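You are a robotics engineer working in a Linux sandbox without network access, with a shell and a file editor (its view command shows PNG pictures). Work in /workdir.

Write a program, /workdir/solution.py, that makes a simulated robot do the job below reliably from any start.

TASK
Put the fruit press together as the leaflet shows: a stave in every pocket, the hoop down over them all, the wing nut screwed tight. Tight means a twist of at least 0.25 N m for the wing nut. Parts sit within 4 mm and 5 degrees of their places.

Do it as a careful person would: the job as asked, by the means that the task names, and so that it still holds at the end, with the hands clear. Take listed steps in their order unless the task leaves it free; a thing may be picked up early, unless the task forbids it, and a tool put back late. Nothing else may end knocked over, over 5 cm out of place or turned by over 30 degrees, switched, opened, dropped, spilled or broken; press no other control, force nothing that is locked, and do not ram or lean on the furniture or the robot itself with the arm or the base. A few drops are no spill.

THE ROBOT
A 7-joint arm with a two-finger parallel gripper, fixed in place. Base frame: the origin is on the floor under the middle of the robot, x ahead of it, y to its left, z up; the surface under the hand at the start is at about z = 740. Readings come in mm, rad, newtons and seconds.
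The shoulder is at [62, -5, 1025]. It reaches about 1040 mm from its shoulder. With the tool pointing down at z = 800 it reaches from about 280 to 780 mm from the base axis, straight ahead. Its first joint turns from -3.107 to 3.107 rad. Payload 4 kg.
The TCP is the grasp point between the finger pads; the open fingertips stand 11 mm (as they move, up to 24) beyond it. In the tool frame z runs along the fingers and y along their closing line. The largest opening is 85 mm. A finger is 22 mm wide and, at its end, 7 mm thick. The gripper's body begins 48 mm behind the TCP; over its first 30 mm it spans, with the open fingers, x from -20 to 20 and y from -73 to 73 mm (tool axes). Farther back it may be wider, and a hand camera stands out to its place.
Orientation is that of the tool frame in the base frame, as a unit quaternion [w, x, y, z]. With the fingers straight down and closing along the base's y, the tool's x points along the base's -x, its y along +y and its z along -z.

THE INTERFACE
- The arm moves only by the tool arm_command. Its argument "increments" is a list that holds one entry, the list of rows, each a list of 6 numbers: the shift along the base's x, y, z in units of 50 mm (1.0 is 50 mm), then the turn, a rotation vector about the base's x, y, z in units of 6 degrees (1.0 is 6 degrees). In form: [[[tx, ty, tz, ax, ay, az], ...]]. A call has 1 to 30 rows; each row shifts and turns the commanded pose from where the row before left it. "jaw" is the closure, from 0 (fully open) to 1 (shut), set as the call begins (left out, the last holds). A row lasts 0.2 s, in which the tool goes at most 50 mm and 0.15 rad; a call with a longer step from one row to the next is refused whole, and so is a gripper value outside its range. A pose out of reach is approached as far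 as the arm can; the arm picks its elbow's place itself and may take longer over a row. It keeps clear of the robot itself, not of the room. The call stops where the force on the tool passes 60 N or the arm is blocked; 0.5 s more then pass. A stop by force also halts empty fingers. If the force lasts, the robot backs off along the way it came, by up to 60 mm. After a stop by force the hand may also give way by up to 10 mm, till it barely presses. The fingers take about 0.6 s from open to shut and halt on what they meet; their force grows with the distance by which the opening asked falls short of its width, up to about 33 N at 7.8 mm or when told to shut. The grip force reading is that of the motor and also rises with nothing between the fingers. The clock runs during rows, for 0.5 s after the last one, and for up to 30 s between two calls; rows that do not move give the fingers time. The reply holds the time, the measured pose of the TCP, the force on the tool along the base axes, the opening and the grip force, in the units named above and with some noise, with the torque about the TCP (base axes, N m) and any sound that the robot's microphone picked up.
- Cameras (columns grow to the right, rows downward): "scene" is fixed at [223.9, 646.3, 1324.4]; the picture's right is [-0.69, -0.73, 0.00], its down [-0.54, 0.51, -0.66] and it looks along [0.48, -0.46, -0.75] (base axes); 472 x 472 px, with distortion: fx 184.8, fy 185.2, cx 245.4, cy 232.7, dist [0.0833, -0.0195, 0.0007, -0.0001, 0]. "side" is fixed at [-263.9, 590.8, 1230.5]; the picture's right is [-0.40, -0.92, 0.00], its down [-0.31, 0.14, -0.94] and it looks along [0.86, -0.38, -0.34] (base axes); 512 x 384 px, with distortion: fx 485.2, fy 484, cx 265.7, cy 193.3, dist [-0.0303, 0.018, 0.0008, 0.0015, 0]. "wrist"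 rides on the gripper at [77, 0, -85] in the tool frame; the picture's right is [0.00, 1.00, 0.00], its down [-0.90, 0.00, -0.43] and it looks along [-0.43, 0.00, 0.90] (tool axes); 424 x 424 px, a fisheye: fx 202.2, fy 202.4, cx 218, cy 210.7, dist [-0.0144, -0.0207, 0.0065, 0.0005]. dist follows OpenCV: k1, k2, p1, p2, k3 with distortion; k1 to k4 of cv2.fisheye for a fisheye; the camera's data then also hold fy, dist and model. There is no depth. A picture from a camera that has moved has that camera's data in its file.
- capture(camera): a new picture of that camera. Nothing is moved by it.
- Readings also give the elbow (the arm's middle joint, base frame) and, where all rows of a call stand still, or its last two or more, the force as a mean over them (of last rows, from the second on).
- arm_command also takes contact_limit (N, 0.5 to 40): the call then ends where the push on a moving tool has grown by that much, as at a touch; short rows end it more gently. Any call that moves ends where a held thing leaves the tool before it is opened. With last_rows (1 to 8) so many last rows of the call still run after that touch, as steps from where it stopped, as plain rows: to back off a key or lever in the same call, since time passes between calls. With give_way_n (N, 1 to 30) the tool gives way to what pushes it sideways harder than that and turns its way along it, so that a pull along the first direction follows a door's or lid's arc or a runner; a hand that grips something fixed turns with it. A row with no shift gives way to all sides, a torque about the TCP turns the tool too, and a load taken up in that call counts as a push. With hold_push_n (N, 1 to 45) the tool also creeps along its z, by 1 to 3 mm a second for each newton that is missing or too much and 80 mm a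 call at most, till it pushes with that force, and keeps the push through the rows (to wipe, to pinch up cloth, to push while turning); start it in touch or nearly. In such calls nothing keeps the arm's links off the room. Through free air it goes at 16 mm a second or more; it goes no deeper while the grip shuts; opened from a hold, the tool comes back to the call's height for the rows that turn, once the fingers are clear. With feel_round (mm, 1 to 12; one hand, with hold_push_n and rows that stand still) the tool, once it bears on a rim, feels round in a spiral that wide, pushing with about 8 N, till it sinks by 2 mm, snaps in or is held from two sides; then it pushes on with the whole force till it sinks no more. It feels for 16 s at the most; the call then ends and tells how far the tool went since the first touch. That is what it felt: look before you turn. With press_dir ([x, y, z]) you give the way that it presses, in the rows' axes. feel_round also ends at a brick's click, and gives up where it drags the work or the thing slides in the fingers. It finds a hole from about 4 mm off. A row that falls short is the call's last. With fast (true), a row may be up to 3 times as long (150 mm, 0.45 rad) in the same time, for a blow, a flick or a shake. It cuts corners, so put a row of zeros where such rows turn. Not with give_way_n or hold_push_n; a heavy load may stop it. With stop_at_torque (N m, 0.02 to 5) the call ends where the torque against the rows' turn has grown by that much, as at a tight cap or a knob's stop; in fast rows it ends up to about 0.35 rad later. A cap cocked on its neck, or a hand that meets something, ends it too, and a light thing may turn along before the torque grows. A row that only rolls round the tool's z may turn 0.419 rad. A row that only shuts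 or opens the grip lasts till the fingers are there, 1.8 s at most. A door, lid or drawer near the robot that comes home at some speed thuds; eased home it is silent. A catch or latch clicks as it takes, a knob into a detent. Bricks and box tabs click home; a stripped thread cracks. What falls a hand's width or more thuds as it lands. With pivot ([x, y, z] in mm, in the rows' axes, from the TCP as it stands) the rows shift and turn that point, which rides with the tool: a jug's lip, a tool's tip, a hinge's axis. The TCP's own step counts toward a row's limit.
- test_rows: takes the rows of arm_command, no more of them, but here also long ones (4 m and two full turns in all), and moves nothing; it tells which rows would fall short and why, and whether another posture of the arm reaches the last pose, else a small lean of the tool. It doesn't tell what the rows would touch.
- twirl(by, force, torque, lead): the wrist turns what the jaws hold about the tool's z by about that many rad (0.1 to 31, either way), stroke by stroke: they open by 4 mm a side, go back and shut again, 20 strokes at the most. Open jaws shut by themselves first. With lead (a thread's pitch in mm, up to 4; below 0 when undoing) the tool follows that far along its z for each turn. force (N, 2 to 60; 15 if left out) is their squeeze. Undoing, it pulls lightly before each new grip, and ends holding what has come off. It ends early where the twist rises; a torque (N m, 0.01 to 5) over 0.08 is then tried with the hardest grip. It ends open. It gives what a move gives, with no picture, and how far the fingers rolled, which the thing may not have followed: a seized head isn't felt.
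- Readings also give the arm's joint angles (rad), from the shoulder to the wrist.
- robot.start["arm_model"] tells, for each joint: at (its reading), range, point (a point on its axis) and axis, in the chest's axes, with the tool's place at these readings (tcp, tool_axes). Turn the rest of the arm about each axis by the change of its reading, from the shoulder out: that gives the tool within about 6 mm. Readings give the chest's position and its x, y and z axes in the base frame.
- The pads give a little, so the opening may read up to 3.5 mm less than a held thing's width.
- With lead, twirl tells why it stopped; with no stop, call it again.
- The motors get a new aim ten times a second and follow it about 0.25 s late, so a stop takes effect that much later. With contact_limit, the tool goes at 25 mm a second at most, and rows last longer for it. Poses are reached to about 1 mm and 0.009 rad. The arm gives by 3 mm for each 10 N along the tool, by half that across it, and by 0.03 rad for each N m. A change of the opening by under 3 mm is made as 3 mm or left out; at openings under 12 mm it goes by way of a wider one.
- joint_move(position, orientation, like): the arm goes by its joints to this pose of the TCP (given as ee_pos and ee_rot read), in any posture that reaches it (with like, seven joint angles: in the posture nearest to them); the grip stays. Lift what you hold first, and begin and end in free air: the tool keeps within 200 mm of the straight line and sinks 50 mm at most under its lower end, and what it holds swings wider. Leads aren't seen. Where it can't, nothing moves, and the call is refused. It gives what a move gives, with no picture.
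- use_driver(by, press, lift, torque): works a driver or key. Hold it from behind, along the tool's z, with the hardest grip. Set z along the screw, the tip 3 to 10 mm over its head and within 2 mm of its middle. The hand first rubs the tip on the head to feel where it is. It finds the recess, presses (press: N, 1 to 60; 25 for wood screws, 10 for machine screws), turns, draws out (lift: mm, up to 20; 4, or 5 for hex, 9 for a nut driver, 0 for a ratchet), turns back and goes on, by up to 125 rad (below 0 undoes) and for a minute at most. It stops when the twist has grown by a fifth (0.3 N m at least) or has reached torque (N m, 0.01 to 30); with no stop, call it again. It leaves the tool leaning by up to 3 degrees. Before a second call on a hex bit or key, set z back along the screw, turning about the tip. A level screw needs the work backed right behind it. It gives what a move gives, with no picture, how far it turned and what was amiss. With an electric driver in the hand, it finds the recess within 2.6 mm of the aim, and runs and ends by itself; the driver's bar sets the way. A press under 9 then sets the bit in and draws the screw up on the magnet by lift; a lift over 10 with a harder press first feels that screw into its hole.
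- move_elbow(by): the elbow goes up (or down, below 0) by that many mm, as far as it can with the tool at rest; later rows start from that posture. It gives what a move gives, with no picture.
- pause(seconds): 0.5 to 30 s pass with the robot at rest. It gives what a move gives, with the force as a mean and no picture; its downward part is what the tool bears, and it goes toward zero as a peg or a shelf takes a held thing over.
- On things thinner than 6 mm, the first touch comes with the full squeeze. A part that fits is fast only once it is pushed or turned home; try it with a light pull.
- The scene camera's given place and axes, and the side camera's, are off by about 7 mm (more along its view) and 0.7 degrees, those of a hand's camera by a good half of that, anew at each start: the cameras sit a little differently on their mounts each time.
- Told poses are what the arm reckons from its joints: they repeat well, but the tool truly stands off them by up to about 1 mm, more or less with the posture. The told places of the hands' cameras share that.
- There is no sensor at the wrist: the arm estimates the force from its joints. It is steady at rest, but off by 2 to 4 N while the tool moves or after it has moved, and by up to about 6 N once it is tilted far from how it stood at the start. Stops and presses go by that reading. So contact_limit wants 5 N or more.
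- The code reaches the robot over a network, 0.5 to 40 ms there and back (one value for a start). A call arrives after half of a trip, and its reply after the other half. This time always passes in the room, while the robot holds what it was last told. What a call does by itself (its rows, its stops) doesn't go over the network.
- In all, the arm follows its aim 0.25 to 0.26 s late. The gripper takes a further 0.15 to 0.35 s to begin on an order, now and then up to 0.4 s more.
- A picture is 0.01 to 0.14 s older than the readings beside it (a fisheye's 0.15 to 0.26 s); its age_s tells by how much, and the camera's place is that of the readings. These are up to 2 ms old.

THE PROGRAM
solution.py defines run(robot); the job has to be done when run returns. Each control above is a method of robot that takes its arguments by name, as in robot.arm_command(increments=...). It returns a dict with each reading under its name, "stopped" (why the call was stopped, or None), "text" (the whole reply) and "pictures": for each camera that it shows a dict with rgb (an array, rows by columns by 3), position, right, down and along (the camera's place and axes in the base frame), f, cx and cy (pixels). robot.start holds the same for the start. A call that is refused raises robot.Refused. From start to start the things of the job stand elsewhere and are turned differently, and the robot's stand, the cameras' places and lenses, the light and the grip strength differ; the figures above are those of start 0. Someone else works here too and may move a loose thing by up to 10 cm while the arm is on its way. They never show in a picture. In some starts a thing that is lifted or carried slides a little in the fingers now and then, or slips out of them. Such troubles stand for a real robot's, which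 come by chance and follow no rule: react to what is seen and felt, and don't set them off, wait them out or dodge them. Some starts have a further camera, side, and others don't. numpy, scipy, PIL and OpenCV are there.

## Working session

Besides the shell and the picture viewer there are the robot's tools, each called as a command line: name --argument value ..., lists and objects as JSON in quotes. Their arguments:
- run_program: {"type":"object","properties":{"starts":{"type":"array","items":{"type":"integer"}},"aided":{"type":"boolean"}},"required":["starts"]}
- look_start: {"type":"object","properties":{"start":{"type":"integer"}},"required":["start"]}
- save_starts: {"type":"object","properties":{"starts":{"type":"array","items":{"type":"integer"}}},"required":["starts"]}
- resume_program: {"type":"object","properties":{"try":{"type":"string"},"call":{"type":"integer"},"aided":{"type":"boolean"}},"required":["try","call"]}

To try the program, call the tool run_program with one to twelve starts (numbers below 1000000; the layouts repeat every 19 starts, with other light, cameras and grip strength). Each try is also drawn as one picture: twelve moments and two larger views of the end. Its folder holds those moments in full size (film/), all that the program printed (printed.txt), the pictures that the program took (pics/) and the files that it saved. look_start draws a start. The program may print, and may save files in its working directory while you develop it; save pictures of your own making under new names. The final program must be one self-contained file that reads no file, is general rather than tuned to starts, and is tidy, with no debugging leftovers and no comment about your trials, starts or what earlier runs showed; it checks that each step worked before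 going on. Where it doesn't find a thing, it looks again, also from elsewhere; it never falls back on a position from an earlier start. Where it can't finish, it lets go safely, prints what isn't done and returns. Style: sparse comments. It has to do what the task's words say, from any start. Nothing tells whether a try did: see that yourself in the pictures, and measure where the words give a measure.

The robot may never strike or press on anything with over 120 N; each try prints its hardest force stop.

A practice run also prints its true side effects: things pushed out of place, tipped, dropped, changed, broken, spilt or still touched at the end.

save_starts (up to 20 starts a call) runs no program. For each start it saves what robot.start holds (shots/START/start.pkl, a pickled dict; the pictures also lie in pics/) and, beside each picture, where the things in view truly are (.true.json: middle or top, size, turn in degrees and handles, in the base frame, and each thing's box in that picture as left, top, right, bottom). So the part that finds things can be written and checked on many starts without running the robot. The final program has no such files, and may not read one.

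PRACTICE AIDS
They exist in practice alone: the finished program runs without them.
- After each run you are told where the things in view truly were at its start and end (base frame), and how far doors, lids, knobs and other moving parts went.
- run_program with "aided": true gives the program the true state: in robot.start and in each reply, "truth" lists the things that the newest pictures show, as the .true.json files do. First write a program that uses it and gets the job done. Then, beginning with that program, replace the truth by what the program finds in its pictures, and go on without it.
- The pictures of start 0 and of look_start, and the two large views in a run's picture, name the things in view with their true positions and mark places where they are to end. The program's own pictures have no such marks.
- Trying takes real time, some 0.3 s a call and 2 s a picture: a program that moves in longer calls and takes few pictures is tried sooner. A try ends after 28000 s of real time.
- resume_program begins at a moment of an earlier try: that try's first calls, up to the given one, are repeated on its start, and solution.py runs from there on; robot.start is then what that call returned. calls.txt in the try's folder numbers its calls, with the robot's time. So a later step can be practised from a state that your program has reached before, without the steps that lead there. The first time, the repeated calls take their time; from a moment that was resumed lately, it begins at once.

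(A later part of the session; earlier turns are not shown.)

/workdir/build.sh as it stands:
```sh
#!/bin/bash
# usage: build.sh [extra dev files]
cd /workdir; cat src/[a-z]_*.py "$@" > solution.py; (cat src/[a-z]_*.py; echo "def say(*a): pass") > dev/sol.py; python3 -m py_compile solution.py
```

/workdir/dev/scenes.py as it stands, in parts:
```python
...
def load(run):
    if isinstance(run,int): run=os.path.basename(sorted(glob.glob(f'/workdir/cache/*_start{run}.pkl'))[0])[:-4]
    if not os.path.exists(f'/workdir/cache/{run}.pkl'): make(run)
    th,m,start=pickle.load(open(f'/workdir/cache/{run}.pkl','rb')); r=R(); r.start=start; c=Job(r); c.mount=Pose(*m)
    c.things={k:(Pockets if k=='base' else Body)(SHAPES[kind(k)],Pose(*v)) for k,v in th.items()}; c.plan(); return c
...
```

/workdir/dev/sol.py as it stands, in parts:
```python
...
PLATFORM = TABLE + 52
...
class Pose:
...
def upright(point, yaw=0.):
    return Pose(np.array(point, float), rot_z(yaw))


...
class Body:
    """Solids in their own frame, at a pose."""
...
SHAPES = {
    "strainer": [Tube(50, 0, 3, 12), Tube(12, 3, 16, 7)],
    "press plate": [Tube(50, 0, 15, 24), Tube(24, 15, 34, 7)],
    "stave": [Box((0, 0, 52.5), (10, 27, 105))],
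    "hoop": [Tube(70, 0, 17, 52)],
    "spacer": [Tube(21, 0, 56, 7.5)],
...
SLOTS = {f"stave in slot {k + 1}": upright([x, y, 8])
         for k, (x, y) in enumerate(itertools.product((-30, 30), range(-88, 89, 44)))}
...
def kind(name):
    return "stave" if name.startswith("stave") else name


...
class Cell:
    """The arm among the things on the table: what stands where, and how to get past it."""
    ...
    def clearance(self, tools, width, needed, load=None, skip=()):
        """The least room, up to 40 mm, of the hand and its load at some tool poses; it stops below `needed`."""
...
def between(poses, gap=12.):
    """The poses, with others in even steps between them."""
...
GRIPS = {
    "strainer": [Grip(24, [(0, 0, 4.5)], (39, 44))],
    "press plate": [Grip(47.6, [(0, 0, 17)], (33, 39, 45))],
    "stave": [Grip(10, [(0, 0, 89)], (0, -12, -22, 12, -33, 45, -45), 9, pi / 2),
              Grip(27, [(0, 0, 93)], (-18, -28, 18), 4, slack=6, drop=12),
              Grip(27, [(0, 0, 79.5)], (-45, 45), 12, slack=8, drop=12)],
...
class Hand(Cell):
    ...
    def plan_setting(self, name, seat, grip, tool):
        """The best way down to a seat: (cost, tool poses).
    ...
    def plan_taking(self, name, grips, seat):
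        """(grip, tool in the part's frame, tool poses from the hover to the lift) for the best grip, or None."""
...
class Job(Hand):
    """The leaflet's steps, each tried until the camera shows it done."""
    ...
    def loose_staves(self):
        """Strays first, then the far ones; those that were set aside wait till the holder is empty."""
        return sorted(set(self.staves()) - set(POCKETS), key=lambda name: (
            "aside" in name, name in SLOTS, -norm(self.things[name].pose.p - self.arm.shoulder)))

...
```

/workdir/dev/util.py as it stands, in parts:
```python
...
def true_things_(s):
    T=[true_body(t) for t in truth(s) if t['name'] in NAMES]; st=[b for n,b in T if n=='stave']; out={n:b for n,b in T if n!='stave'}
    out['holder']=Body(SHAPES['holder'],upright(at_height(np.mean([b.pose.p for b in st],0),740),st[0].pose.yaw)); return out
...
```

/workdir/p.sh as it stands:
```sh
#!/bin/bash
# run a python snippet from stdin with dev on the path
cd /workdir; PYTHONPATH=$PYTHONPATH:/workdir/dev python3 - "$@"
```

View /workdir/runs/027_start211/film.png

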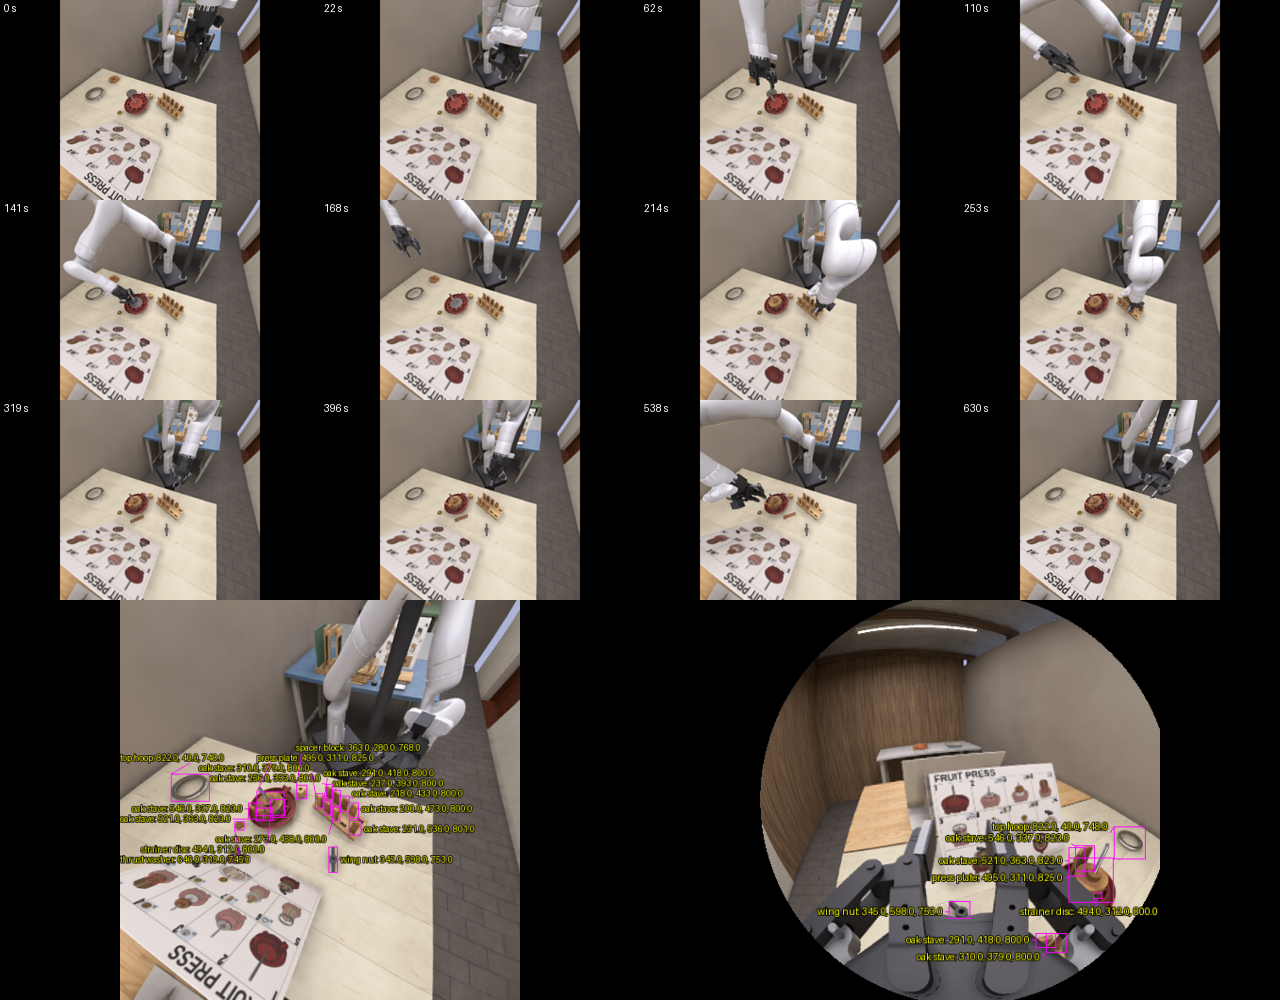

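```bash
cd /workdir && sed -n 218,300p runs/027_start211/calls.txt | tr '\n' ';' ; ls runs/027_start211/film runs/027_start211/pics | tail -70 | tr '\n' ' '; cat dev/spy.py dev/record.py dev/util.py; ./build.sh dev/spy.py dev/record.py
```

```text
218 553.7 s arm_command;219 560.9 s arm_command;220 564.7 s arm_command;221 569.6 s arm_command;222 570.5 s arm_command;223 571.5 s arm_command;224 572.2 s joint_move;225 575.6 s arm_command;226 576.5 s arm_command;227 577.5 s arm_command;228 578.2 s joint_move;229 581.5 s arm_command;230 582.4 s arm_command;231 583.4 s arm_command;232 584.1 s joint_move;233 587.5 s arm_command;234 588.4 s arm_command;235 589.4 s arm_command;236 590.1 s joint_move;237 593.5 s arm_command;238 594.4 s arm_command;239 595.3 s arm_command;240 596.0 s joint_move;241 599.4 s arm_command;242 600.3 s arm_command;243 601.2 s arm_command;244 602.0 s joint_move;245 605.4 s arm_command;246 606.3 s arm_command;247 607.2 s arm_command;248 608.0 s joint_move;249 611.3 s arm_command;250 612.2 s arm_command;251 613.2 s arm_command;252 613.9 s joint_move;253 617.2 s arm_command;254 618.1 s arm_command;255 619.2 s arm_command;256 620.0 s joint_move;257 623.3 s arm_command;258 624.4 s arm_command;259 625.7 s arm_command;260 627.2 s arm_command;261 629.5 s arm_command;052_wrist.json 052_wrist.png 062_wrist.json 062_wrist.png 066_wrist.json 066_wrist.png 069_wrist.json 069_wrist.png 073_wrist.json 073_wrist.png 079_wrist.json 079_wrist.png 089_wrist.json 089_wrist.png 099_wrist.json 099_wrist.png 104_wrist.json 104_wrist.png 122_wrist.json 122_wrist.png 126_wrist.json 126_wrist.png 144_wrist.json 144_wrist.png 149_wrist.json 149_wrist.png 162_wrist.json 162_wrist.png 165_wrist.json 165_wrist.png 168_wrist.json 168_wrist.png 172_wrist.json 172_wrist.png 176_wrist.json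 176_wrist.png 179_wrist.json 179_wrist.png 182_wrist.json 182_wrist.png 186_wrist.json 186_wrist.png 189_wrist.json 189_wrist.png 199_wrist.json 199_wrist.png 203_wrist.json 203_wrist.png 206_wrist.json 206_wrist.png 209_wrist.json 209_wrist.png 212_wrist.json 212_wrist.png 215_wrist.json 215_wrist.png 226_wrist.json 226_wrist.png 229_wrist.json 229_wrist.png 232_wrist.json 232_wrist.png 236_wrist.json 236_wrist.png 239_wrist.json 239_wrist.png 242_wrist.json 242_wrist.png 247_wrist.json 247_wrist.png 

NAMES={'strainer disc':'strainer','press plate':'press plate','oak stave':'stave','top hoop':'hoop','spacer block':'spacer','thrust washer':'washer','wing nut':'wing nut','stave holder':'holder'}
_HALF={'stave':52.5,'strainer':8,'press plate':17,'hoop':8.5,'spacer':28,'washer':5,'wing nut':13,'holder':15}
def _truth(c):
    for n,kw,r in reversed(c.robot.log):
        if n=='capture':
            tr=r.get('truth',[]); return tr['things'] if isinstance(tr,dict) else tr
    return []
def _truly(c,name,body):
    T=[t for t in _truth(c) if NAMES.get(t['name'])==kind(name)]
    if not T: return ''
    mid=body.pose([0,0,_HALF[kind(name)]]); t=min(T,key=lambda t:norm(t['centre']-mid))
    return f"TRUE(tool) {c.arm.pose.R.T@(np.array(t['centre'])-mid)} tilt {t['tilt']}"
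def _spy(c,tag):
    if 'truth' not in c.robot.start: return
    if tag=='trouble':
        c.robot.pause(seconds=1.); c.look()
        say('   truth',[(t['name'],t['centre'],t['tilt'],t['yaw']) for t in _truth(c) if t['tilt']>3 or norm(np.array(t['centre'])[:2]-c.arm.pose.p[:2])<35],'tcp',c.arm.pose.p)
    else:
        c.look(); say('  ',tag,_truly(c,kind(c.subject),c.load.at(c.arm.pose*c.load.pose)))
Cell.truly=_truly; Cell.spy=_spy
_note=Cell.note; _CASES=[]
def _noting(c,name,views,centre,half,tumbled=False):
    if tumbled and hasattr(c.robot,'log'):
        idx={id(r['pictures']['wrist']):i for i,(n,kw,r) in enumerate(c.robot.log) if 'wrist' in r.get('pictures',{})}
        _CASES.append((name,centre,[idx[id(v.picture)] for v in views],{k:(v.pose.p,v.pose.R) for k,v in c.things.items()},(c.mount.p,c.mount.R)))
        import pickle; pickle.dump(_CASES,open('cases.pkl','wb'))
    return _note(c,name,views,centre,half,tumbled)
Cell.note=_noting


# ---- development only
import pickle as _pickle, time as _time, sys as _sys
np.set_printoptions(suppress=True,precision=2,linewidth=200)
_LOG=open('notes.txt','w',buffering=1); _N=[0]
def say(*a): print(f'[{_N[0]}]',*a,file=_LOG)
class _Rec:
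    def __init__(s, robot):
        s._r = robot; s.start = robot.start; s.Refused = robot.Refused; s.log = [('start', {}, robot.start)]
    def __getattr__(s, name):
        f = getattr(s._r, name)
        def call(**kw):
            _N[0] += 1
            try: r = f(**kw)
            except s.Refused as e:
                say('REFUSED',name,e); s.log.append((name,kw,{'refused':str(e)})); raise
            s.log.append((name, kw, r))
            if r.get('stopped'): say('stopped:',r['stopped'])
            snd=[l for l in r['text'].split('\n') if l.lower().startswith(('sound','heard','micro'))]
            if snd: say(snd)
            return r
        return call
_run = run
def run(robot):
    rec = _Rec(robot); t = _time.time(); c = _time.process_time()
    try:
        _run(rec)
    except Exception:
        import traceback; say(traceback.format_exc()); print('EXCEPTION',traceback.format_exc()[-300:])
    finally:
        _pickle.dump(rec.log, open('log.pkl', 'wb')); print('calls %d real %.0f s cpu %.0f s' % (_N[0],_time.time() - t, _time.process_time() - c))
from sol import *
import pickle,json,glob
np.set_printoptions(suppress=True,precision=2,linewidth=170)
def pose_of(r):
    w,x,y,z=r['ee_rot']; return Pose(np.array(r['ee_pos'],float),Rotation.from_quat([x,y,z,w]).as_matrix())
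def log(run): return pickle.load(open(glob.glob(f'/workdir/runs/{run}/log.pkl')[0],'rb'))
def shots(run,cam='wrist'):
    "list of (call index, picture, tool pose, width)"
    out=[];last=None
    for i,(n,kw,r) in enumerate(log(run)):
        if 'ee_pos' in r: last=r
        if cam in r.get('pictures',{}): out.append((i,r['pictures'][cam],pose_of(last),last['gripper_width']))
    return out
def truth(start):
    th={}
    for c in ['scene','wrist','side']:
        for t in json.load(open(f'/workdir/shots/{start%19}/pics/000_{c}.true.json'))['things']: th[(t['name'],tuple(t['centre']))]=t
    return list(th.values())
def save(name,rgb,k=1):
    rgb=np.clip(rgb,0,255).astype(np.uint8)
    if k!=1: rgb=cv2.resize(rgb,None,fx=k,fy=k,interpolation=cv2.INTER_CUBIC if k>1 else cv2.INTER_AREA)
    cv2.imwrite(f'/workdir/v/{name}.png',np.ascontiguousarray(rgb[...,::-1]) if rgb.ndim==3 else rgb)
def tile(ims,n):
    h=max(i.shape[0] for i in ims); w=max(i.shape[1] for i in ims)
    ims=[np.pad(i,((0,h-i.shape[0]),(0,w-i.shape[1]),(0,0))) for i in ims]; ims+=[ims[0]*0]*(-len(ims)%n)
    return np.vstack([np.hstack(ims[i:i+n]) for i in range(0,len(ims),n)])
def views(run,mount=None):
    S=shots(run); m=S[0][2].inverse()*View(S[0][1]).pose
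    out=[]
    for i,p,t,w in S:
        v=View(p,t,w,mount or m); v.call=i; out.append(v)
    return out,m
def overlay(v,bodies,k=3,centre=None,half=None,blockers=(),hidden=False):
    im=cv2.resize(np.clip(v.rgb,0,255).astype(np.uint8),None,fx=k,fy=k,interpolation=cv2.INTER_CUBIC)
    cols=[(0,255,0),(0,128,255),(255,0,255),(255,255,0),(0,255,255)]
    for j,b in enumerate(bodies):
        P=b.pose(b.edges(v.pose.p)[0])
        if not hidden: P=P[v.shows(P,blockers)]
        for u in (v.project(P)+.5)*k-.5: cv2.circle(im,tuple(np.round(u*16).astype(int)),16,cols[j%5],-1,cv2.LINE_AA,4)
    if centre is not None:
        c=np.round((v.project(np.array(centre,float))+.5)*k).astype(int); h=half*k; c=np.clip(c,0,im.shape[0]); im=np.pad(im,((h,h),(h,h),(0,0)))[c[1]:c[1]+2*h,c[0]:c[0]+2*h]
    return im
NAMES={'strainer disc':'strainer','press plate':'press plate','oak stave':'stave','top hoop':'hoop','spacer block':'spacer','thrust washer':'washer','wing nut':'wing nut','stave holder':'holder'}
def true_body(t):
    n=NAMES[t['name']]; return n,Body(SHAPES[n],upright([*t['centre'][:2],t['foot_top_z'][0]],radians(t['yaw']+(90 if n in('stave','holder') else 0))))
def state(run,tag):
    n,th,p,R,table=pickle.load(open(f'/workdir/runs/{run}/state_{tag}.pkl','rb'))
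    return {k:globals()[t](SHAPES['stave' if k.startswith('stave') else k],Pose(p_,R_)) for k,(t,p_,R_) in th.items()},Pose(p,R),table
def wviews(run,mount):
    out={}
    for i,p,t,w in shots(run): out[i]=View(p,t,w,mount)
    return out
def survey(run):
    th,m,_=state(run,'survey'); V=views(run,m)[0][1:9]
    T=[true_body(t) for t in truth(int(run.split('start')[1])) if t['name'] in NAMES]
    return th,V,T
def true_things_(s):
    T=[true_body(t) for t in truth(s) if t['name'] in NAMES]; st=[b for n,b in T if n=='stave']; out={n:b for n,b in T if n!='stave'}
    out['holder']=Body(SHAPES['holder'],upright(at_height(np.mean([b.pose.p for b in st],0),740),st[0].pose.yaw)); return out
def calls(run,a,b):
    for i,(n,kw,r) in enumerate(log(run)):
        if a<=i<=b and 'ee_pos' in r and n!='capture':
            P=pose_of(r); print(i,n[:5],len(kw.get('increments',[[]])[0]),{k[:7]:round(v,2) for k,v in kw.items() if np.isscalar(v)},P.p,round(np.degrees(bearing(-P.R[:,0]))),round(np.degrees(np.arccos(-P.R[2,2])),1),'j7',round(r['joint angles'][6],2),np.array(r['ft_force']),np.array(r['moment']),r['gripper_width'],(r['stopped'] or '')[:60])
```

run_program --starts '[211]'

```text
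start 211: the program ran to its end; ended at 1195 s after 550 calls; force stops 0; side effects: none; picture: runs/028_start211/film.png
truly, at the start (base frame, mm): oak stave middle [181.0, 512.0, 800.0], turned -65.0 degrees; oak stave middle [200.0, 472.0, 800.0], turned -65.0 degrees; oak stave middle [218.0, 433.0, 800.0], turned -65.0 degrees; oak stave middle [237.0, 393.0, 800.0], turned -65.0 degrees; oak stave middle [256.0, 353.0, 800.0], turned -65.0 degrees; oak stave middle [235.0, 538.0, 800.0], turned -65.0 degrees; oak stave middle [254.0, 498.0, 800.0], turned -65.0 degrees; oak stave middle [273.0, 458.0, 800.0], turned -65.0 degrees; oak stave middle [291.0, 418.0, 800.0], turned -65.0 degrees; oak stave middle [310.0, 379.0, 800.0], turned -65.0 degrees; strainer disc middle [522.0, 156.0, 748.0], turned -155.0 degrees; press plate middle [654.0, -94.0, 757.0], turned 18.0 degrees; spacer block middle [363.0, 280.0, 768.0], turned 106.0 degrees; thrust washer middle [646.0, 319.0, 745.0], turned -29.0 degrees; top hoop middle [822.0, 40.0, 748.0], turned 119.0 degrees; wing nut middle [345.0, 598.0, 753.0], turned 66.0 degrees
truly, at the end (base frame, mm): oak stave middle [551.0, 302.0, 823.0], turned -99.0 degrees; oak stave middle [535.0, 270.0, 823.0], turned -135.0 degrees; oak stave middle [504.0, 254.0, 823.0], turned -171.0 degrees; oak stave middle [469.0, 259.0, 823.0], turned -28.0 degrees; oak stave middle [443.0, 285.0, 823.0], turned -63.0 degrees; oak stave middle [546.0, 338.0, 823.0], turned -63.0 degrees; oak stave middle [521.0, 363.0, 823.0], turned -27.0 degrees; oak stave middle [485.0, 369.0, 823.0], turned -171.0 degrees; oak stave middle [454.0, 352.0, 823.0], turned -135.0 degrees; oak stave middle [437.0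, 320.0, 823.0], turned -99.0 degrees; strainer disc middle [495.0, 312.0, 800.0], turned -151.0 degrees; press plate middle [495.0, 312.0, 825.0], turned 69.0 degrees; spacer block middle [495.0, 311.0, 870.0], turned 92.0 degrees; thrust washer middle [494.0, 311.0, 903.0], turned -40.0 degrees; top hoop middle [495.0, 311.0, 870.0], turned -136.0 degrees; wing nut middle [495.0, 311.0, 921.0], turned 44.0 degrees
press plate: the arm stopped: stopped in row 4: the held thing left the tool; the commanded pose is now the measured one
stave in pocket 8: the stave did not come up
washer: the washer did not come up
The press is put together and the wing nut is tight.
calls 550 real 962 s cpu 147 s
```

```bash
cd /workdir && cat > solution.py <<'E'
import numpy as np
def run(robot):
    np.set_printoptions(suppress=True,precision=2)
    print({k:v for k,v in robot.start.items() if k not in ('pictures','arm_model','text','truth')})
    r=robot.pause(seconds=1.)
    print(r['ft_force'],r['moment'],r['ee_pos'])
    robot.capture(camera='scene'); robot.capture(camera='wrist')
    try: robot.capture(camera='side')
    except robot.Refused: pass
E
ls runs/027_start211/film
```

```text
00_0s.png
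01_22s.png
02_62s.png
03_110s.png
04_141s.png
05_168s.png
06_214s.png
07_253s.png
08_319s.png
09_396s.png
10_538s.png
11_630s.png
```

resume_program --try "027_start211" --call 221

```text
start 211: the program ran to its end; ended at 571 s after 4 calls; force stops 0; side effects: fp stave is still touched; fp stave is still touched; picture: runs/029_start211/film.png
truly, at the start (base frame, mm): oak stave middle [181.0, 512.0, 800.0], turned -65.0 degrees; oak stave middle [200.0, 472.0, 800.0], turned -65.0 degrees; oak stave middle [218.0, 433.0, 800.0], turned -65.0 degrees; oak stave middle [237.0, 393.0, 800.0], turned -65.0 degrees; oak stave middle [256.0, 353.0, 800.0], turned -65.0 degrees; oak stave middle [235.0, 538.0, 800.0], turned -65.0 degrees; oak stave middle [254.0, 498.0, 800.0], turned -65.0 degrees; oak stave middle [273.0, 458.0, 800.0], turned -65.0 degrees; oak stave middle [291.0, 418.0, 800.0], turned -65.0 degrees; oak stave middle [310.0, 379.0, 800.0], turned -65.0 degrees; strainer disc middle [522.0, 156.0, 748.0], turned -155.0 degrees; press plate middle [654.0, -94.0, 757.0], turned 18.0 degrees; spacer block middle [363.0, 280.0, 768.0], turned 106.0 degrees; thrust washer middle [646.0, 319.0, 745.0], turned -29.0 degrees; top hoop middle [822.0, 40.0, 748.0], turned 119.0 degrees; wing nut middle [345.0, 598.0, 753.0], turned 66.0 degrees
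truly, at the end (base frame, mm): oak stave middle [236.0, 539.0, 865.0], turned -65.0 degrees; oak stave middle [199.0, 472.0, 800.0], turned -65.0 degrees; oak stave middle [218.0, 433.0, 800.0], turned -65.0 degrees; oak stave middle [237.0, 393.0, 800.0], turned -65.0 degrees; oak stave middle [256.0, 353.0, 800.0], turned -65.0 degrees; oak stave middle [546.0, 337.0, 823.0], turned -63.0 degrees; oak stave middle [521.0, 363.0, 823.0], turned -27.0 degrees; oak stave middle [273.0, 458.0, 800.0], turned -65.0 degrees; oak stave middle [291.0, 418.0, 800.0], turned -65.0 degrees; oak stave middle [310.0, 379.0, 800.0], turned -65.0 degrees; strainer disc middle [494.0, 312.0, 800.0], turned -151.0 degrees; press plate middle [495.0, 311.0, 825.0], turned 63.0 degrees; spacer block middle [363.0, 280.0, 768.0], turned 106.0 degrees; thrust washer middle [646.0, 319.0, 745.0], turned -29.0 degrees; top hoop middle [822.0, 40.0, 748.0], turned 119.0 degrees; wing nut middle [345.0, 598.0, 753.0], turned 66.0 degrees
{'stopped': "stopped in row 5: the force on the tool changed by as much as was asked; the commanded pose now lies on the row's line, as far along as the tool got", 'time': 569.6, 'ee_pos': [217.1, 529.0, 864.2], 'ee_rot': [-0.151, 0.691, 0.158, 0.689], 'ft_force': [-0.8, -1.4, 1.2], 'moment': [0.27, 0.02, -0.23], 'gripper_width': 26.7, 'gripper_force': 20.9, 'joint angles': [1.888, 1.194, 0.028, 1.873, -1.44, -1.529, 0.08], 'elbow': [-56.9, 373.0, 1179.3], "joints allow a turn about the tool's z of": [3.142, 0.0], 'chest position': [-0.1, -0.0, 1024.8], 'chest axes': [[1.0, 0.0, 0.0], [0.0, 1.0, 0.0], [0.0, 0.0, 1.0]], 'stopped in row 5': "the force on the tool changed by as much as was asked; the commanded pose now lies on the row's line, as far along as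 the tool got"}
[-0.8, -1.5, 1.2] [0.3, 0.09, -0.18] [217.1, 529.0, 864.5]
```

```bash
cd /workdir && cat dev/drill.py; echo -----; cat dev/fault.py; echo -----; cat build.sh; grep -n "def hand_skin" -A28 src/*.py; cat dev/ed.py; ls runs/029_start211/pics
```

```text
# ---- development only: drop one part over and over
_PART,_ROUNDS='wing nut',5
def _drop(c,seat,rng):
    arm=c.arm; c.move([c.raised(arm.aim,arm.aim.p[2]+rng.uniform(40,180))],rest=0)
    to=unit(at_height(seat.pose.p-arm.aim.p,0)); far=rng.uniform(0,1)*max(0,norm((seat.pose.p-arm.aim.p)[:2])-125); step=rng.uniform(0,15)
    arm.go(arm.within_reach(arm.aim.shifted(far*to)),rest=0)
    arm.go(arm.within_reach(arm.aim.shifted(3*step*to)),step=step+.1,rest=1,jaw=1-(arm.width+5)/85); say('DROPPED',c.foot())
def _assemble(c):
    c.survey(); c.plan(); rng=np.random.default_rng(int(abs(c.robot.start['pictures']['scene']['position'][0])*1000)); seat=c.seats[_PART]; n=[0]
    def put(s,put=c.put):
        if s is not seat: return put(s)
        say('RECOVERED',n[0]); n[0]+=1
        if n[0]>_ROUNDS: raise Impasse('drill over')
        _drop(c,seat,rng); raise Impasse('again')
    c.put=put; c.has_dropped_in=lambda s:False
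    while True:
        try: c.persist(_PART,c.install,seat)
        except Impasse as e:
            if str(e)!='again': raise
            c.spy('trouble')
Job.assemble=_assemble
-----


# ---- development only: let go of parts on the way, to exercise the recovery
_ODDS={'stave':.0,'strainer':.15,'press plate':.15,'hoop':.7,'spacer':.5,'washer':1.,'wing nut':1.}
_enter=Hand.enter
def _faulty_enter(c,seat):
    if not hasattr(c,'rng'): c.rng=np.random.default_rng(int(abs(c.robot.start['pictures']['scene']['position'][0])*1000)); c.tried=set()
    rng,arm,part=c.rng,c.arm,kind(seat.name)
    if seat.name in c.tried or seat.name not in c.seats or not seat.depth: return _enter(c,seat)
    c.tried.add(seat.name)
    if rng.uniform()>_ODDS[part]: return _enter(c,seat)
    far=rng.uniform(0,120) if rng.uniform()<.85 else rng.uniform(120,300)
    if rng.uniform()<.35:
        up=rng.uniform(30,150); arm.go(c.raised(arm.aim,arm.aim.p[2]+up),rest=0)
        arm.go(c.raised(arm.aim,arm.aim.p[2]+30),step=10,rest=1,jaw=1-(arm.width+(30 if part=='hoop' else 5))/85); say('DROPPED',part,c.foot(),'straight')
        raise Trouble('injected slip')
    def swing(pose,joints):
        del arm.swing
        a=arm.aim; d=norm(pose.p-a.p); P=between([a,pose],3); n=int(min(1,far/d)*(len(P)-1)); step=rng.uniform(10,30)
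        def at(k): return Pose(P[min(k,len(P)-1)].p,a.R)
        arm.go(arm.within_reach(at(n)),rest=0)
        arm.go(arm.within_reach(at(n+int(step*len(P)/d*3))),step=step,rest=1,jaw=1-(arm.width+(30 if part=='hoop' else 5))/85)
        say('DROPPED',part,c.foot(),round(far),round(step))
        raise Trouble('injected slip')
    arm.swing=swing
    return _enter(c,seat)
Hand.enter=_faulty_enter
-----
#!/bin/bash
# usage: build.sh [extra dev files]
cd /workdir; cat src/[a-z]_*.py "$@" > solution.py; (cat src/[a-z]_*.py; echo "def say(*a): pass") > dev/sol.py; python3 -m py_compile solution.py
src/b_solids.py:176:def hand_skin(width):
src/b_solids.py-177-    """Points on the hand in the tool frame, and the room that each of them wants."""
src/b_solids.py-178-    points = np.concatenate([solid.skin(6) for solid in gripper_solids(width)] + [solid.skin(12) for solid in WRIST])
src/b_solids.py-179-    return points, np.interp(-points[:, 2], (0, 40, 90, 300), (0, 1, 4, 12))
src/b_solids.py-180-
src/b_solids.py-181-
def sub(path, old, new, count=1):
    s=open('/workdir/src/'+path).read(); assert old in s,(path,old); open('/workdir/src/'+path,'w').write(s.replace(old,new,count))
def span(path, a, b, new):
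    s=open('/workdir/src/'+path).read(); i=s.index(a); j=s.index(b,i) if b else len(s); open('/workdir/src/'+path,'w').write(s[:i]+new+s[j:])
260_scene.json
260_scene.png
261_wrist.json
261_wrist.png
262_side.json
262_side.png
```

View /workdir/runs/029_start211/film.png

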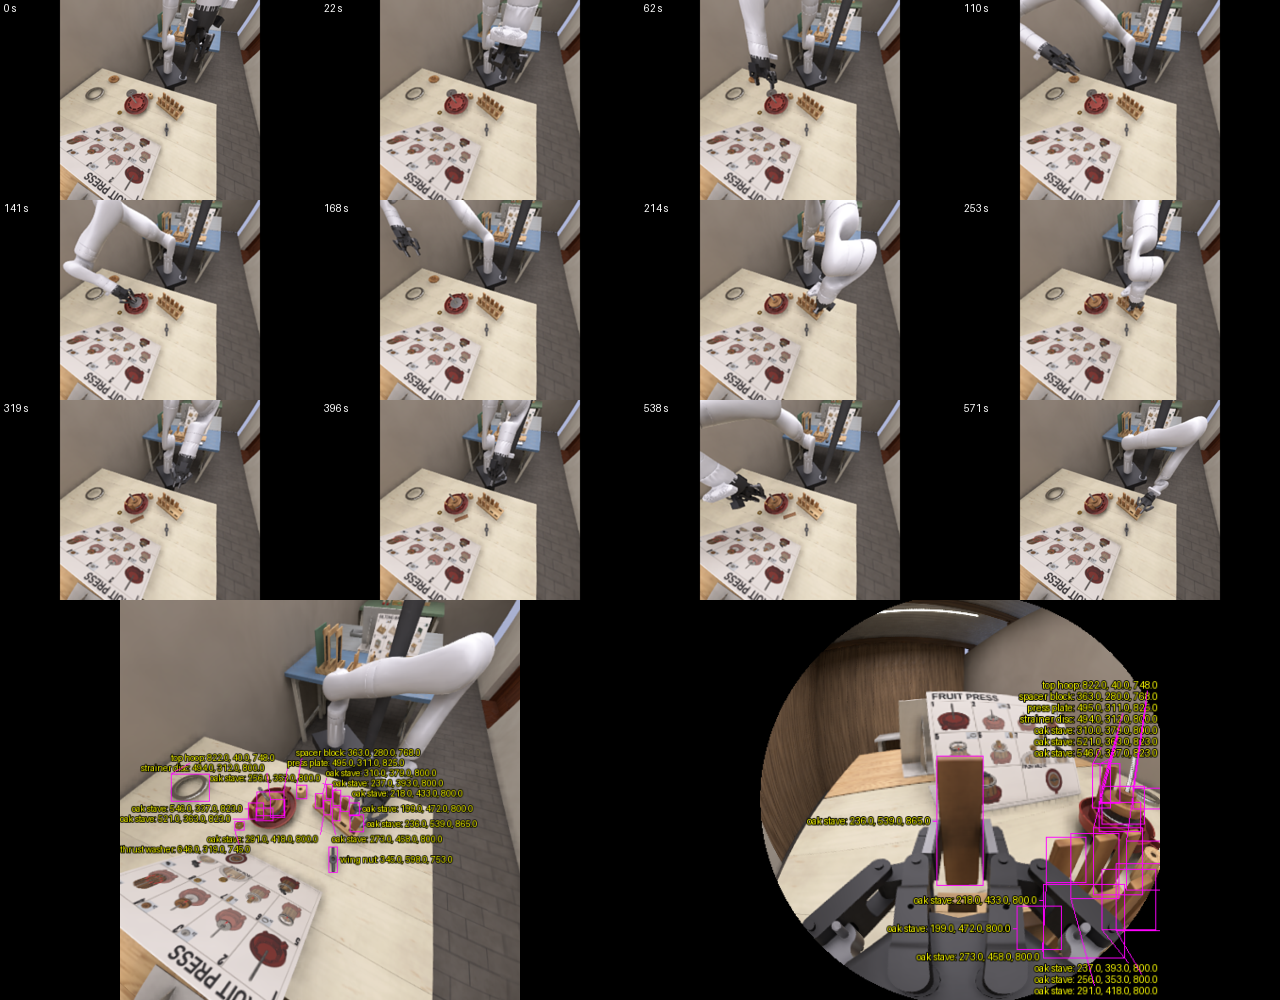

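```bash
cd /workdir && ./p.sh <<'E'
from util import *
import pickle
st=pickle.load(open('/workdir/shots/%d/start.pkl'%(211%19),'rb'))
class Rb: start=st
Cell.truly=lambda *a:''
c=Job(Rb())
T=true_things_(211)
c.things={'base':Body(SHAPES['base'],upright([494.5,311.5,PLATFORM],radians(27))) if 'base' in SHAPES else None,'holder':T['holder']}
c.things={k:v for k,v in c.things.items() if v}
H=T['holder'].pose
for s,p in SLOTS.items():
    P=H*p
    if min(norm(P.p[:2]-q) for q in np.array([[181,512],[235,538],[254,498]]))>10: c.things[s]=Body(SHAPES['stave'],P)
    else: print('empty',s,P.p)
R=Rotation.from_quat([0.691,0.158,0.689,-0.151]).as_matrix()
for z in (880,864,850,835,820,800):
    t=Pose(np.array([217.1,529,z]),R)
    print(z,c.clearance([t],33,-20))
print('path',c.clearance(between([Pose(np.array([217.1,529,z]),R) for z in (835,799)]),33,-20))
E
```

```text
empty stave in slot 5 [181.12 512.48 748.  ]
empty stave in slot 9 [254.09 497.96 748.  ]
empty stave in slot 10 [235.5  537.83 748.  ]
880 6.467173067796944
864 -4.316471012586902
850 -4.316471012586902
835 -4.316471012586902
820 -4.463017935926331
800 -4.463017935926331
path -4.463017935926331
```

```bash
cd /workdir && cat dev/scenes.py | head -40; ls dev; grep -n "base" src/e_base.py | head -20; python3 - <<'E'
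import json
print([ (t['name']) for t in json.load(open('/workdir/shots/2/pics/000_scene.true.json'))['things']])
E
```

```text
from util import *
import sol,sys,os
class R: pass
def blank(run):
    r=R(); r.start=log(run)[0][2]; return Job(r)
def make(run):
    c=blank(run); V=views(run)[0][1:9]; told=c.mount
    near=spot_base([View(p) for p in c.robot.start['pictures'].values()])
    c.things['base'],c.mount=calibrate(V,told,near); b=c.things['base']
    c.things['leaflet']=spot_leaflet(V[:4],b)
    for name in ("holder", "press plate", "hoop", "strainer", "wing nut", "spacer", "washer"): c.note(name,V,b.pose.p,580)
    pickle.dump(({k:(v.pose.p,v.pose.R) for k,v in c.things.items()},(c.mount.p,c.mount.R),{k:c.robot.start[k] for k in c.robot.start if k!='truth'}),open(f'/workdir/cache/{run}.pkl','wb'))
def load(run):
    if isinstance(run,int): run=os.path.basename(sorted(glob.glob(f'/workdir/cache/*_start{run}.pkl'))[0])[:-4]
    if not os.path.exists(f'/workdir/cache/{run}.pkl'): make(run)
    th,m,start=pickle.load(open(f'/workdir/cache/{run}.pkl','rb')); r=R(); r.start=start; c=Job(r); c.mount=Pose(*m)
    c.things={k:(Pockets if k=='base' else Body)(SHAPES[kind(k)],Pose(*v)) for k,v in th.items()}; c.plan(); return c
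if __name__=='__main__':
    for run in sys.argv[1:]: make(run)
bases.pkl
cal0.pkl
cal1.py
cal10.pkl
cal14.pkl
cal2.py
cal3.py
cal5.pkl
cal8.pkl
cal9.pkl
cam.py
collect.py
common.py
dims.py
drill.py
drop.py
e1.py
e2.py
e3.py
e4.py
e5.py
e6.py
e7.py
ed.py
exp_head.py
expo.py
fault.py
fit0.py
fitlib.py
lay.py
mc.py
record.py
replay.py
scenes.py
sol.py
spy.py
t1.py
t10.py
t11.py
t12.py
t13.py
t14.py
t15.py
t16.py
t2.py
t3.py
t4.py
t5.py
t6.py
t7.py
t8.py
t9.py
util.py
x0.npy
2:    """The base as the camera measures it: by the rims of its pockets. Its x points along the spout."""
35:def spot_base(views):
76:    """Finds the base, and where the hand camera really sits, from pictures taken from several sides."""
83:        guess = Pockets(SHAPES["base"], upright(pose.p, first.yaw + wrap(pose.yaw - first.yaw, pi / 5)))
86:    # Unknowns: the base's place and turn, the mount, the edges' blur, and the arm's error in each picture.
90:        base, pads.view.pose = first.nudged([*x[:3], 0, 0, x[3]]), mount.nudged(x[4:10])
93:        misses = np.concatenate([match.weights * (match.misses(base) + x[10]) for match in matches])
100:        base = Pockets(SHAPES["base"], first.nudged([*x[:3], 0, 0, x[3]]))
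101:        matches = [Match(view, base, reach) for view in views]
107:    return base.at(spout), pads.view.pose
110:def spot_leaflet(views, base):
111:    """The leaflet leans behind the base; it is found by its outline."""
112:    shifts = lattice(base.pose.R.T[:2], (70, 200), 3)
113:    foot = base.pose.p + base.pose.R @ [-200, -50, TABLE - PLATFORM]
114:    sheets = [Body(SHEET, Pose(foot, rot_z(base.pose.yaw + yaw) @ rot_y(pi / 3))) for yaw in np.arange(-.24, .25, .02)]
['oak stave', 'oak stave', 'oak stave', 'oak stave', 'oak stave', 'oak stave', 'oak stave', 'oak stave', 'oak stave', 'oak stave', 'strainer disc', 'press plate', 'spacer block', 'thrust washer', 'top hoop', 'wing nut']
```

```bash
cd /workdir && ls cache | tr '\n' ' '; nproc; cat par.sh; cat > dev/t17.py <<'E'
from scenes import *
Cell.truly=lambda *a:''
for s in sys.argv[1:]:
    c=load(s); out=[]
    for name,seat in c.seats.items():
        part=kind(name); src=c.loose_staves()[0] if part=='stave' else part
        plan=c.plan_taking(src,GRIPS[part],seat)
        if not plan:
            out.append(f'{part[:3]}:none'); c.things.pop(src)
        else:
            grip,tool,poses=plan; c.things.pop(src)
            P=c.plan_setting(name,seat,grip,tool)[1]
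            out.append(f'{part[:3]}:{c.clearance(between(P,3),grip.width+6,-20,skip=[name]):.1f}'+(f'/{grip.width:.0f}' if part=='stave' and grip.width>10 else ''))
        c.things[name]=Body(SHAPES[part],seat.pose)
    print(s,*out,flush=True)
E
L=($(ls cache | grep start | sed 's/.pkl//' | awk -F start '!seen[$2%19]++')); echo ${#L[@]}; time ./par.sh t17.py "${L[*]:0:10}" "${L[*]:10}" 220
```

```text
014_start0.pkl 014_start1.pkl 014_start2.pkl 014_start3.pkl 014_start4.pkl 014_start6.pkl 015_start10.pkl 015_start11.pkl 015_start12.pkl 015_start13.pkl 015_start14.pkl 015_start15.pkl 015_start5.pkl 015_start7.pkl 015_start8.pkl 015_start9.pkl 019_start64.pkl 024_start164.pkl 024_start168.pkl 024_start175.pkl 025_start177.pkl 025_start180.pkl 025_start181.pkl 025_start183.pkl 2
#!/bin/bash
# usage: par.sh script "args a" "args b"
cd /workdir; export PYTHONPATH=$PYTHONPATH:/workdir/dev OMP_NUM_THREADS=1 OPENBLAS_NUM_THREADS=1
python3 dev/$1 $2 > v/o1.txt 2>&1 & python3 dev/$1 $3 > v/o2.txt 2>&1; wait; cat v/o1.txt v/o2.txt | cut -c1-${4:-200}
17
014_start0 str:4.6 pre:6.2 sta:-3.1 sta:-3.1 sta:-3.1 sta:-3.1 sta:-3.1 sta:-3.1 sta:-3.1 sta:-3.1 sta:-3.1 sta:-3.1 hoo:4.3 spa:14.1 was:2.1 win:16.3
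014_start1 str:4.6 pre:6.2 sta:-3.1 sta:-3.1 sta:-3.1 sta:-3.1 sta:-3.1 sta:-3.1 sta:-3.1 sta:-3.1 sta:-3.1 sta:-3.1 hoo:2.9 spa:13.7 was:2.1 win:12.0
014_start2 str:4.6 pre:6.2 sta:-3.1 sta:-3.1 sta:-3.1 sta:-3.1 sta:-3.1 sta:-3.1 sta:-3.1 sta:-3.1 sta:-3.1 sta:-3.1 hoo:1.9 spa:13.7 was:2.1 win:12.0
014_start3 str:0.1 pre:6.2 sta:-3.1 sta:-3.1 sta:-3.1 sta:-3.1 sta:-3.1 sta:-3.1 sta:-3.1 sta:-3.1 sta:-3.1 sta:-3.1 hoo:4.3 spa:13.7 was:2.0 win:12.0
014_start4 str:4.6 pre:6.2 sta:-3.1 sta:-3.1 sta:-3.1 sta:-3.1 sta:-3.1 sta:-3.1 sta:-3.1 sta:-3.1 sta:-3.1 sta:-3.1 hoo:1.9 spa:13.7 was:2.1 win:12.0
014_start6 str:1.7 pre:6.2 sta:-2.8 sta:-1.2 sta:-1.2 sta:-3.1 sta:-3.1 sta:-3.1 sta:-3.1 sta:-3.1 sta:-3.1 sta:-3.1 hoo:1.9 spa:13.7 was:2.1 win:12.0
015_start10 str:4.6 pre:6.2 sta:-1.2 sta:-1.2 sta:-3.1 sta:-3.1 sta:-3.1 sta:-3.1 sta:-3.1 sta:-3.1 sta:-3.1 sta:-3.1 hoo:1.9 spa:13.7 was:1.9 win:12.0
015_start11 str:4.6 pre:6.2 sta:-3.1 sta:-3.1 sta:-3.1 sta:-3.1 sta:-3.1 sta:-3.1 sta:-3.1 sta:-3.1 sta:-3.1 sta:-3.1 hoo:1.9 spa:13.7 was:2.1 win:12.0
015_start12 str:0.1 pre:6.2 sta:-3.1 sta:-3.1 sta:-3.1 sta:-3.1 sta:-3.1 sta:-3.1 sta:-3.1 sta:-3.1 sta:-3.1 sta:-3.1 hoo:1.9 spa:13.7 was:2.1 win:12.0
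015_start13 str:4.6 pre:6.2 sta:-3.1 sta:-3.1 sta:-3.1 sta:-3.1 sta:-3.1 sta:-3.1 sta:-3.1 sta:-3.1 sta:-3.1 sta:-3.1 hoo:1.9 spa:13.7 was:2.1 win:12.0
015_start14 str:4.6 pre:6.2 sta:-1.2 sta:-1.2 sta:-3.1 sta:-3.1 sta:-3.1 sta:-3.1 sta:-3.1 sta:-3.1 sta:-3.1 sta:-3.1 hoo:1.9 spa:13.7 was:2.1 win:12.0
015_start15 str:4.6 pre:6.2 sta:-3.1 sta:-3.1 sta:-3.1 sta:-3.1 sta:-3.1 sta:-3.1 sta:-3.1 sta:-3.1 sta:-3.1 sta:-3.1 hoo:1.9 spa:none was:2.1 win:12.0
015_start5 str:4.6 pre:6.2 sta:-3.1 sta:-3.1 sta:-3.1 sta:-3.1 sta:-3.1 sta:-3.1 sta:-3.1 sta:-3.1 sta:-3.1 sta:-3.1 hoo:1.9 spa:13.7 was:2.1 win:12.0
015_start7 str:4.5 pre:6.2 sta:-3.1 sta:-3.1 sta:-3.1 sta:-3.1 sta:-3.1 sta:-3.1 sta:-3.1 sta:-3.1 sta:-3.1 sta:-3.1 hoo:1.9 spa:14.4 was:2.1 win:12.0
015_start8 str:4.6 pre:6.2 sta:-3.1 sta:-3.1 sta:-3.1 sta:-3.1 sta:-3.1 sta:-3.1 sta:-3.1 sta:-3.1 sta:-3.1 sta:-3.1 hoo:1.9 spa:13.7 was:2.1 win:12.0
015_start9 str:4.6 pre:6.2 sta:-1.1 sta:-3.1 sta:-3.1 sta:-3.1 sta:-3.1 sta:-3.1 sta:-3.1 sta:-3.1 sta:-3.1 sta:-3.1 hoo:1.9 spa:14.4 was:2.1 win:12.0
024_start168 str:4.6 pre:6.2 sta:-3.1 sta:-3.1 sta:-3.1 sta:-3.1 sta:-3.1 sta:-3.1 sta:-3.1 sta:-3.1 sta:-3.1 sta:-3.1 hoo:1.9 spa:13.7 was:2.1 win:12.0
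real	0m35.053s
user	1m1.543s
sys	0m0.154s
```

```bash
cd /workdir && sed -i 's/-20,skip=\[name\]):.1f}/-20,skip=[name,"base"]):.1f}/' dev/t17.py; L=($(ls cache | grep start | sed 's/.pkl//' | awk -F start '!seen[$2%19]++')); ./par.sh t17.py "${L[*]:0:9}" "${L[*]:9}" 220; sed -n 150,181p src/b_solids.py
```

```text
014_start0 str:35.5 pre:23.5 sta:25.5 sta:9.2 sta:9.2 sta:9.2 sta:9.2 sta:9.2 sta:9.2 sta:9.2 sta:9.2 sta:9.2 hoo:4.3 spa:14.1 was:2.1 win:28.3
014_start1 str:15.2 pre:6.9 sta:25.5 sta:9.2 sta:9.2 sta:9.2 sta:9.2 sta:9.2 sta:9.2 sta:9.2 sta:9.2 sta:9.2 hoo:2.9 spa:13.7 was:2.1 win:14.8
014_start2 str:40.0 pre:23.5 sta:25.5 sta:9.2 sta:9.2 sta:9.2 sta:9.2 sta:9.2 sta:9.2 sta:9.2 sta:9.2 sta:9.2 hoo:2.4 spa:13.7 was:2.1 win:14.8
014_start3 str:0.1 pre:12.2 sta:25.5 sta:9.2 sta:9.2 sta:9.2 sta:9.2 sta:9.2 sta:9.2 sta:9.2 sta:9.2 sta:9.2 hoo:4.3 spa:13.7 was:2.0 win:14.8
014_start4 str:12.6 pre:16.6 sta:25.5 sta:9.2 sta:9.2 sta:9.2 sta:9.2 sta:9.2 sta:9.2 sta:9.2 sta:9.2 sta:9.2 hoo:2.4 spa:13.7 was:2.1 win:14.8
014_start6 str:1.7 pre:23.5 sta:22.1 sta:8.8 sta:8.8 sta:9.2 sta:9.2 sta:9.2 sta:9.2 sta:9.2 sta:9.2 sta:9.2 hoo:2.3 spa:13.7 was:2.1 win:14.8
015_start10 str:28.8 pre:23.5 sta:26.2 sta:8.8 sta:9.2 sta:9.2 sta:9.2 sta:9.2 sta:9.2 sta:9.2 sta:9.2 sta:9.2 hoo:2.4 spa:13.7 was:1.9 win:14.9
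015_start11 str:12.4 pre:23.5 sta:25.5 sta:9.2 sta:9.2 sta:9.2 sta:9.2 sta:9.2 sta:9.2 sta:9.2 sta:9.2 sta:9.2 hoo:2.4 spa:13.7 was:2.1 win:14.8
015_start12 str:0.1 pre:23.5 sta:25.5 sta:9.2 sta:9.2 sta:9.2 sta:9.2 sta:9.2 sta:9.2 sta:9.2 sta:9.2 sta:9.2 hoo:2.3 spa:13.7 was:2.1 win:14.8
015_start13 str:14.4 pre:23.5 sta:25.5 sta:9.2 sta:9.2 sta:9.2 sta:9.2 sta:9.2 sta:9.2 sta:9.2 sta:9.2 sta:9.2 hoo:2.3 spa:13.7 was:2.1 win:14.8
015_start14 str:12.5 pre:23.5 sta:26.2 sta:8.8 sta:9.2 sta:9.2 sta:9.2 sta:9.2 sta:9.2 sta:9.2 sta:9.2 sta:9.2 hoo:2.4 spa:13.7 was:2.1 win:14.8
015_start15 str:40.0 pre:23.5 sta:25.5 sta:9.2 sta:9.2 sta:9.2 sta:9.2 sta:9.2 sta:9.2 sta:9.2 sta:9.2 sta:9.2 hoo:2.3 spa:none was:2.1 win:14.8
015_start5 str:36.9 pre:23.5 sta:25.5 sta:9.2 sta:9.2 sta:9.2 sta:9.2 sta:9.2 sta:9.2 sta:9.2 sta:9.2 sta:9.2 hoo:2.4 spa:13.7 was:2.1 win:14.8
015_start7 str:4.5 pre:15.6 sta:25.5 sta:9.2 sta:9.2 sta:9.2 sta:9.2 sta:9.2 sta:9.2 sta:9.2 sta:9.2 sta:9.2 hoo:2.4 spa:14.4 was:2.1 win:14.8
015_start8 str:19.6 pre:23.5 sta:25.5 sta:9.2 sta:9.2 sta:9.2 sta:9.2 sta:9.2 sta:9.2 sta:9.2 sta:9.2 sta:9.2 hoo:2.3 spa:13.7 was:2.1 win:14.8
015_start9 str:40.0 pre:23.5 sta:22.8 sta:9.2 sta:9.2 sta:9.2 sta:9.2 sta:9.2 sta:9.2 sta:9.2 sta:9.2 sta:9.2 hoo:4.3 spa:14.4 was:2.1 win:14.8
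024_start168 str:13.7 pre:23.5 sta:25.5 sta:9.2 sta:9.2 sta:9.2 sta:9.2 sta:9.2 sta:9.2 sta:9.2 sta:9.2 sta:9.2 hoo:2.4 spa:13.7 was:2.1 win:14.8
        solids += [Box((0, side * (gap + 3.5), tip - 19), (22, 7, 38)),
                   Box((0, side * (gap + 10), tip - 24), (17, 7, 34)),
                   Box((0, side * (gap + 16), tip - 45), (30, 32, 18)),
                   Box((0, side * (gap + 12 + knee) / 2, tip - 76), (30, knee - gap - 12, 44))]
    return solids


WRIST = [Tube(39, -215, -82), Tube(48, -340, -215), Box((-44, 0, -99), (24, 28, 46)),
         Box((83, 0, -96), (34, 28, 36)), Box((55, 0, -110), (36, 12, 24)), Box((58, 0, -146), (48, 98, 32))]
SHEET = [Box((-148.5, 0, 0), (297, 420, .5))]
SHAPES = {
    "strainer": [Tube(50, 0, 3, 12), Tube(12, 3, 16, 7)],
    "press plate": [Tube(50, 0, 15, 24), Tube(24, 15, 34, 7)],
    "stave": [Box((0, 0, 52.5), (10, 27, 105))],
    "hoop": [Tube(70, 0, 17, 52)],
    "spacer": [Tube(21, 0, 56, 7.5)],
    "washer": [Tube(15.8, 0, 10, 7.5)],
    "wing nut": [Tube(15, 0, 26, 6.3), *(Box((x, 0, 17.5), (26.5, 11, 15)) for x in (-28, 28))],
    "holder": [Box((0, 0, 15), (100, 230, 30))],
    "leaflet": [Box((-155, 0, -10), (322, 444, 36))],
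    "base": [Tube(95.5, -29, -6, 91), Tube(92, -29, -22), Tube(80, -52, -29), Tube(68, -22, 0),
             Box((107, 0, -18.5), (28, 31, 19)), Tube(6, 0, ROD_TOP - PLATFORM)],
}


@functools.lru_cache
def hand_skin(width):
    """Points on the hand in the tool frame, and the room that each of them wants."""
    points = np.concatenate([solid.skin(6) for solid in gripper_solids(width)] + [solid.skin(12) for solid in WRIST])
    return points, np.interp(-points[:, 2], (0, 40, 90, 300), (0, 1, 4, 12))
```

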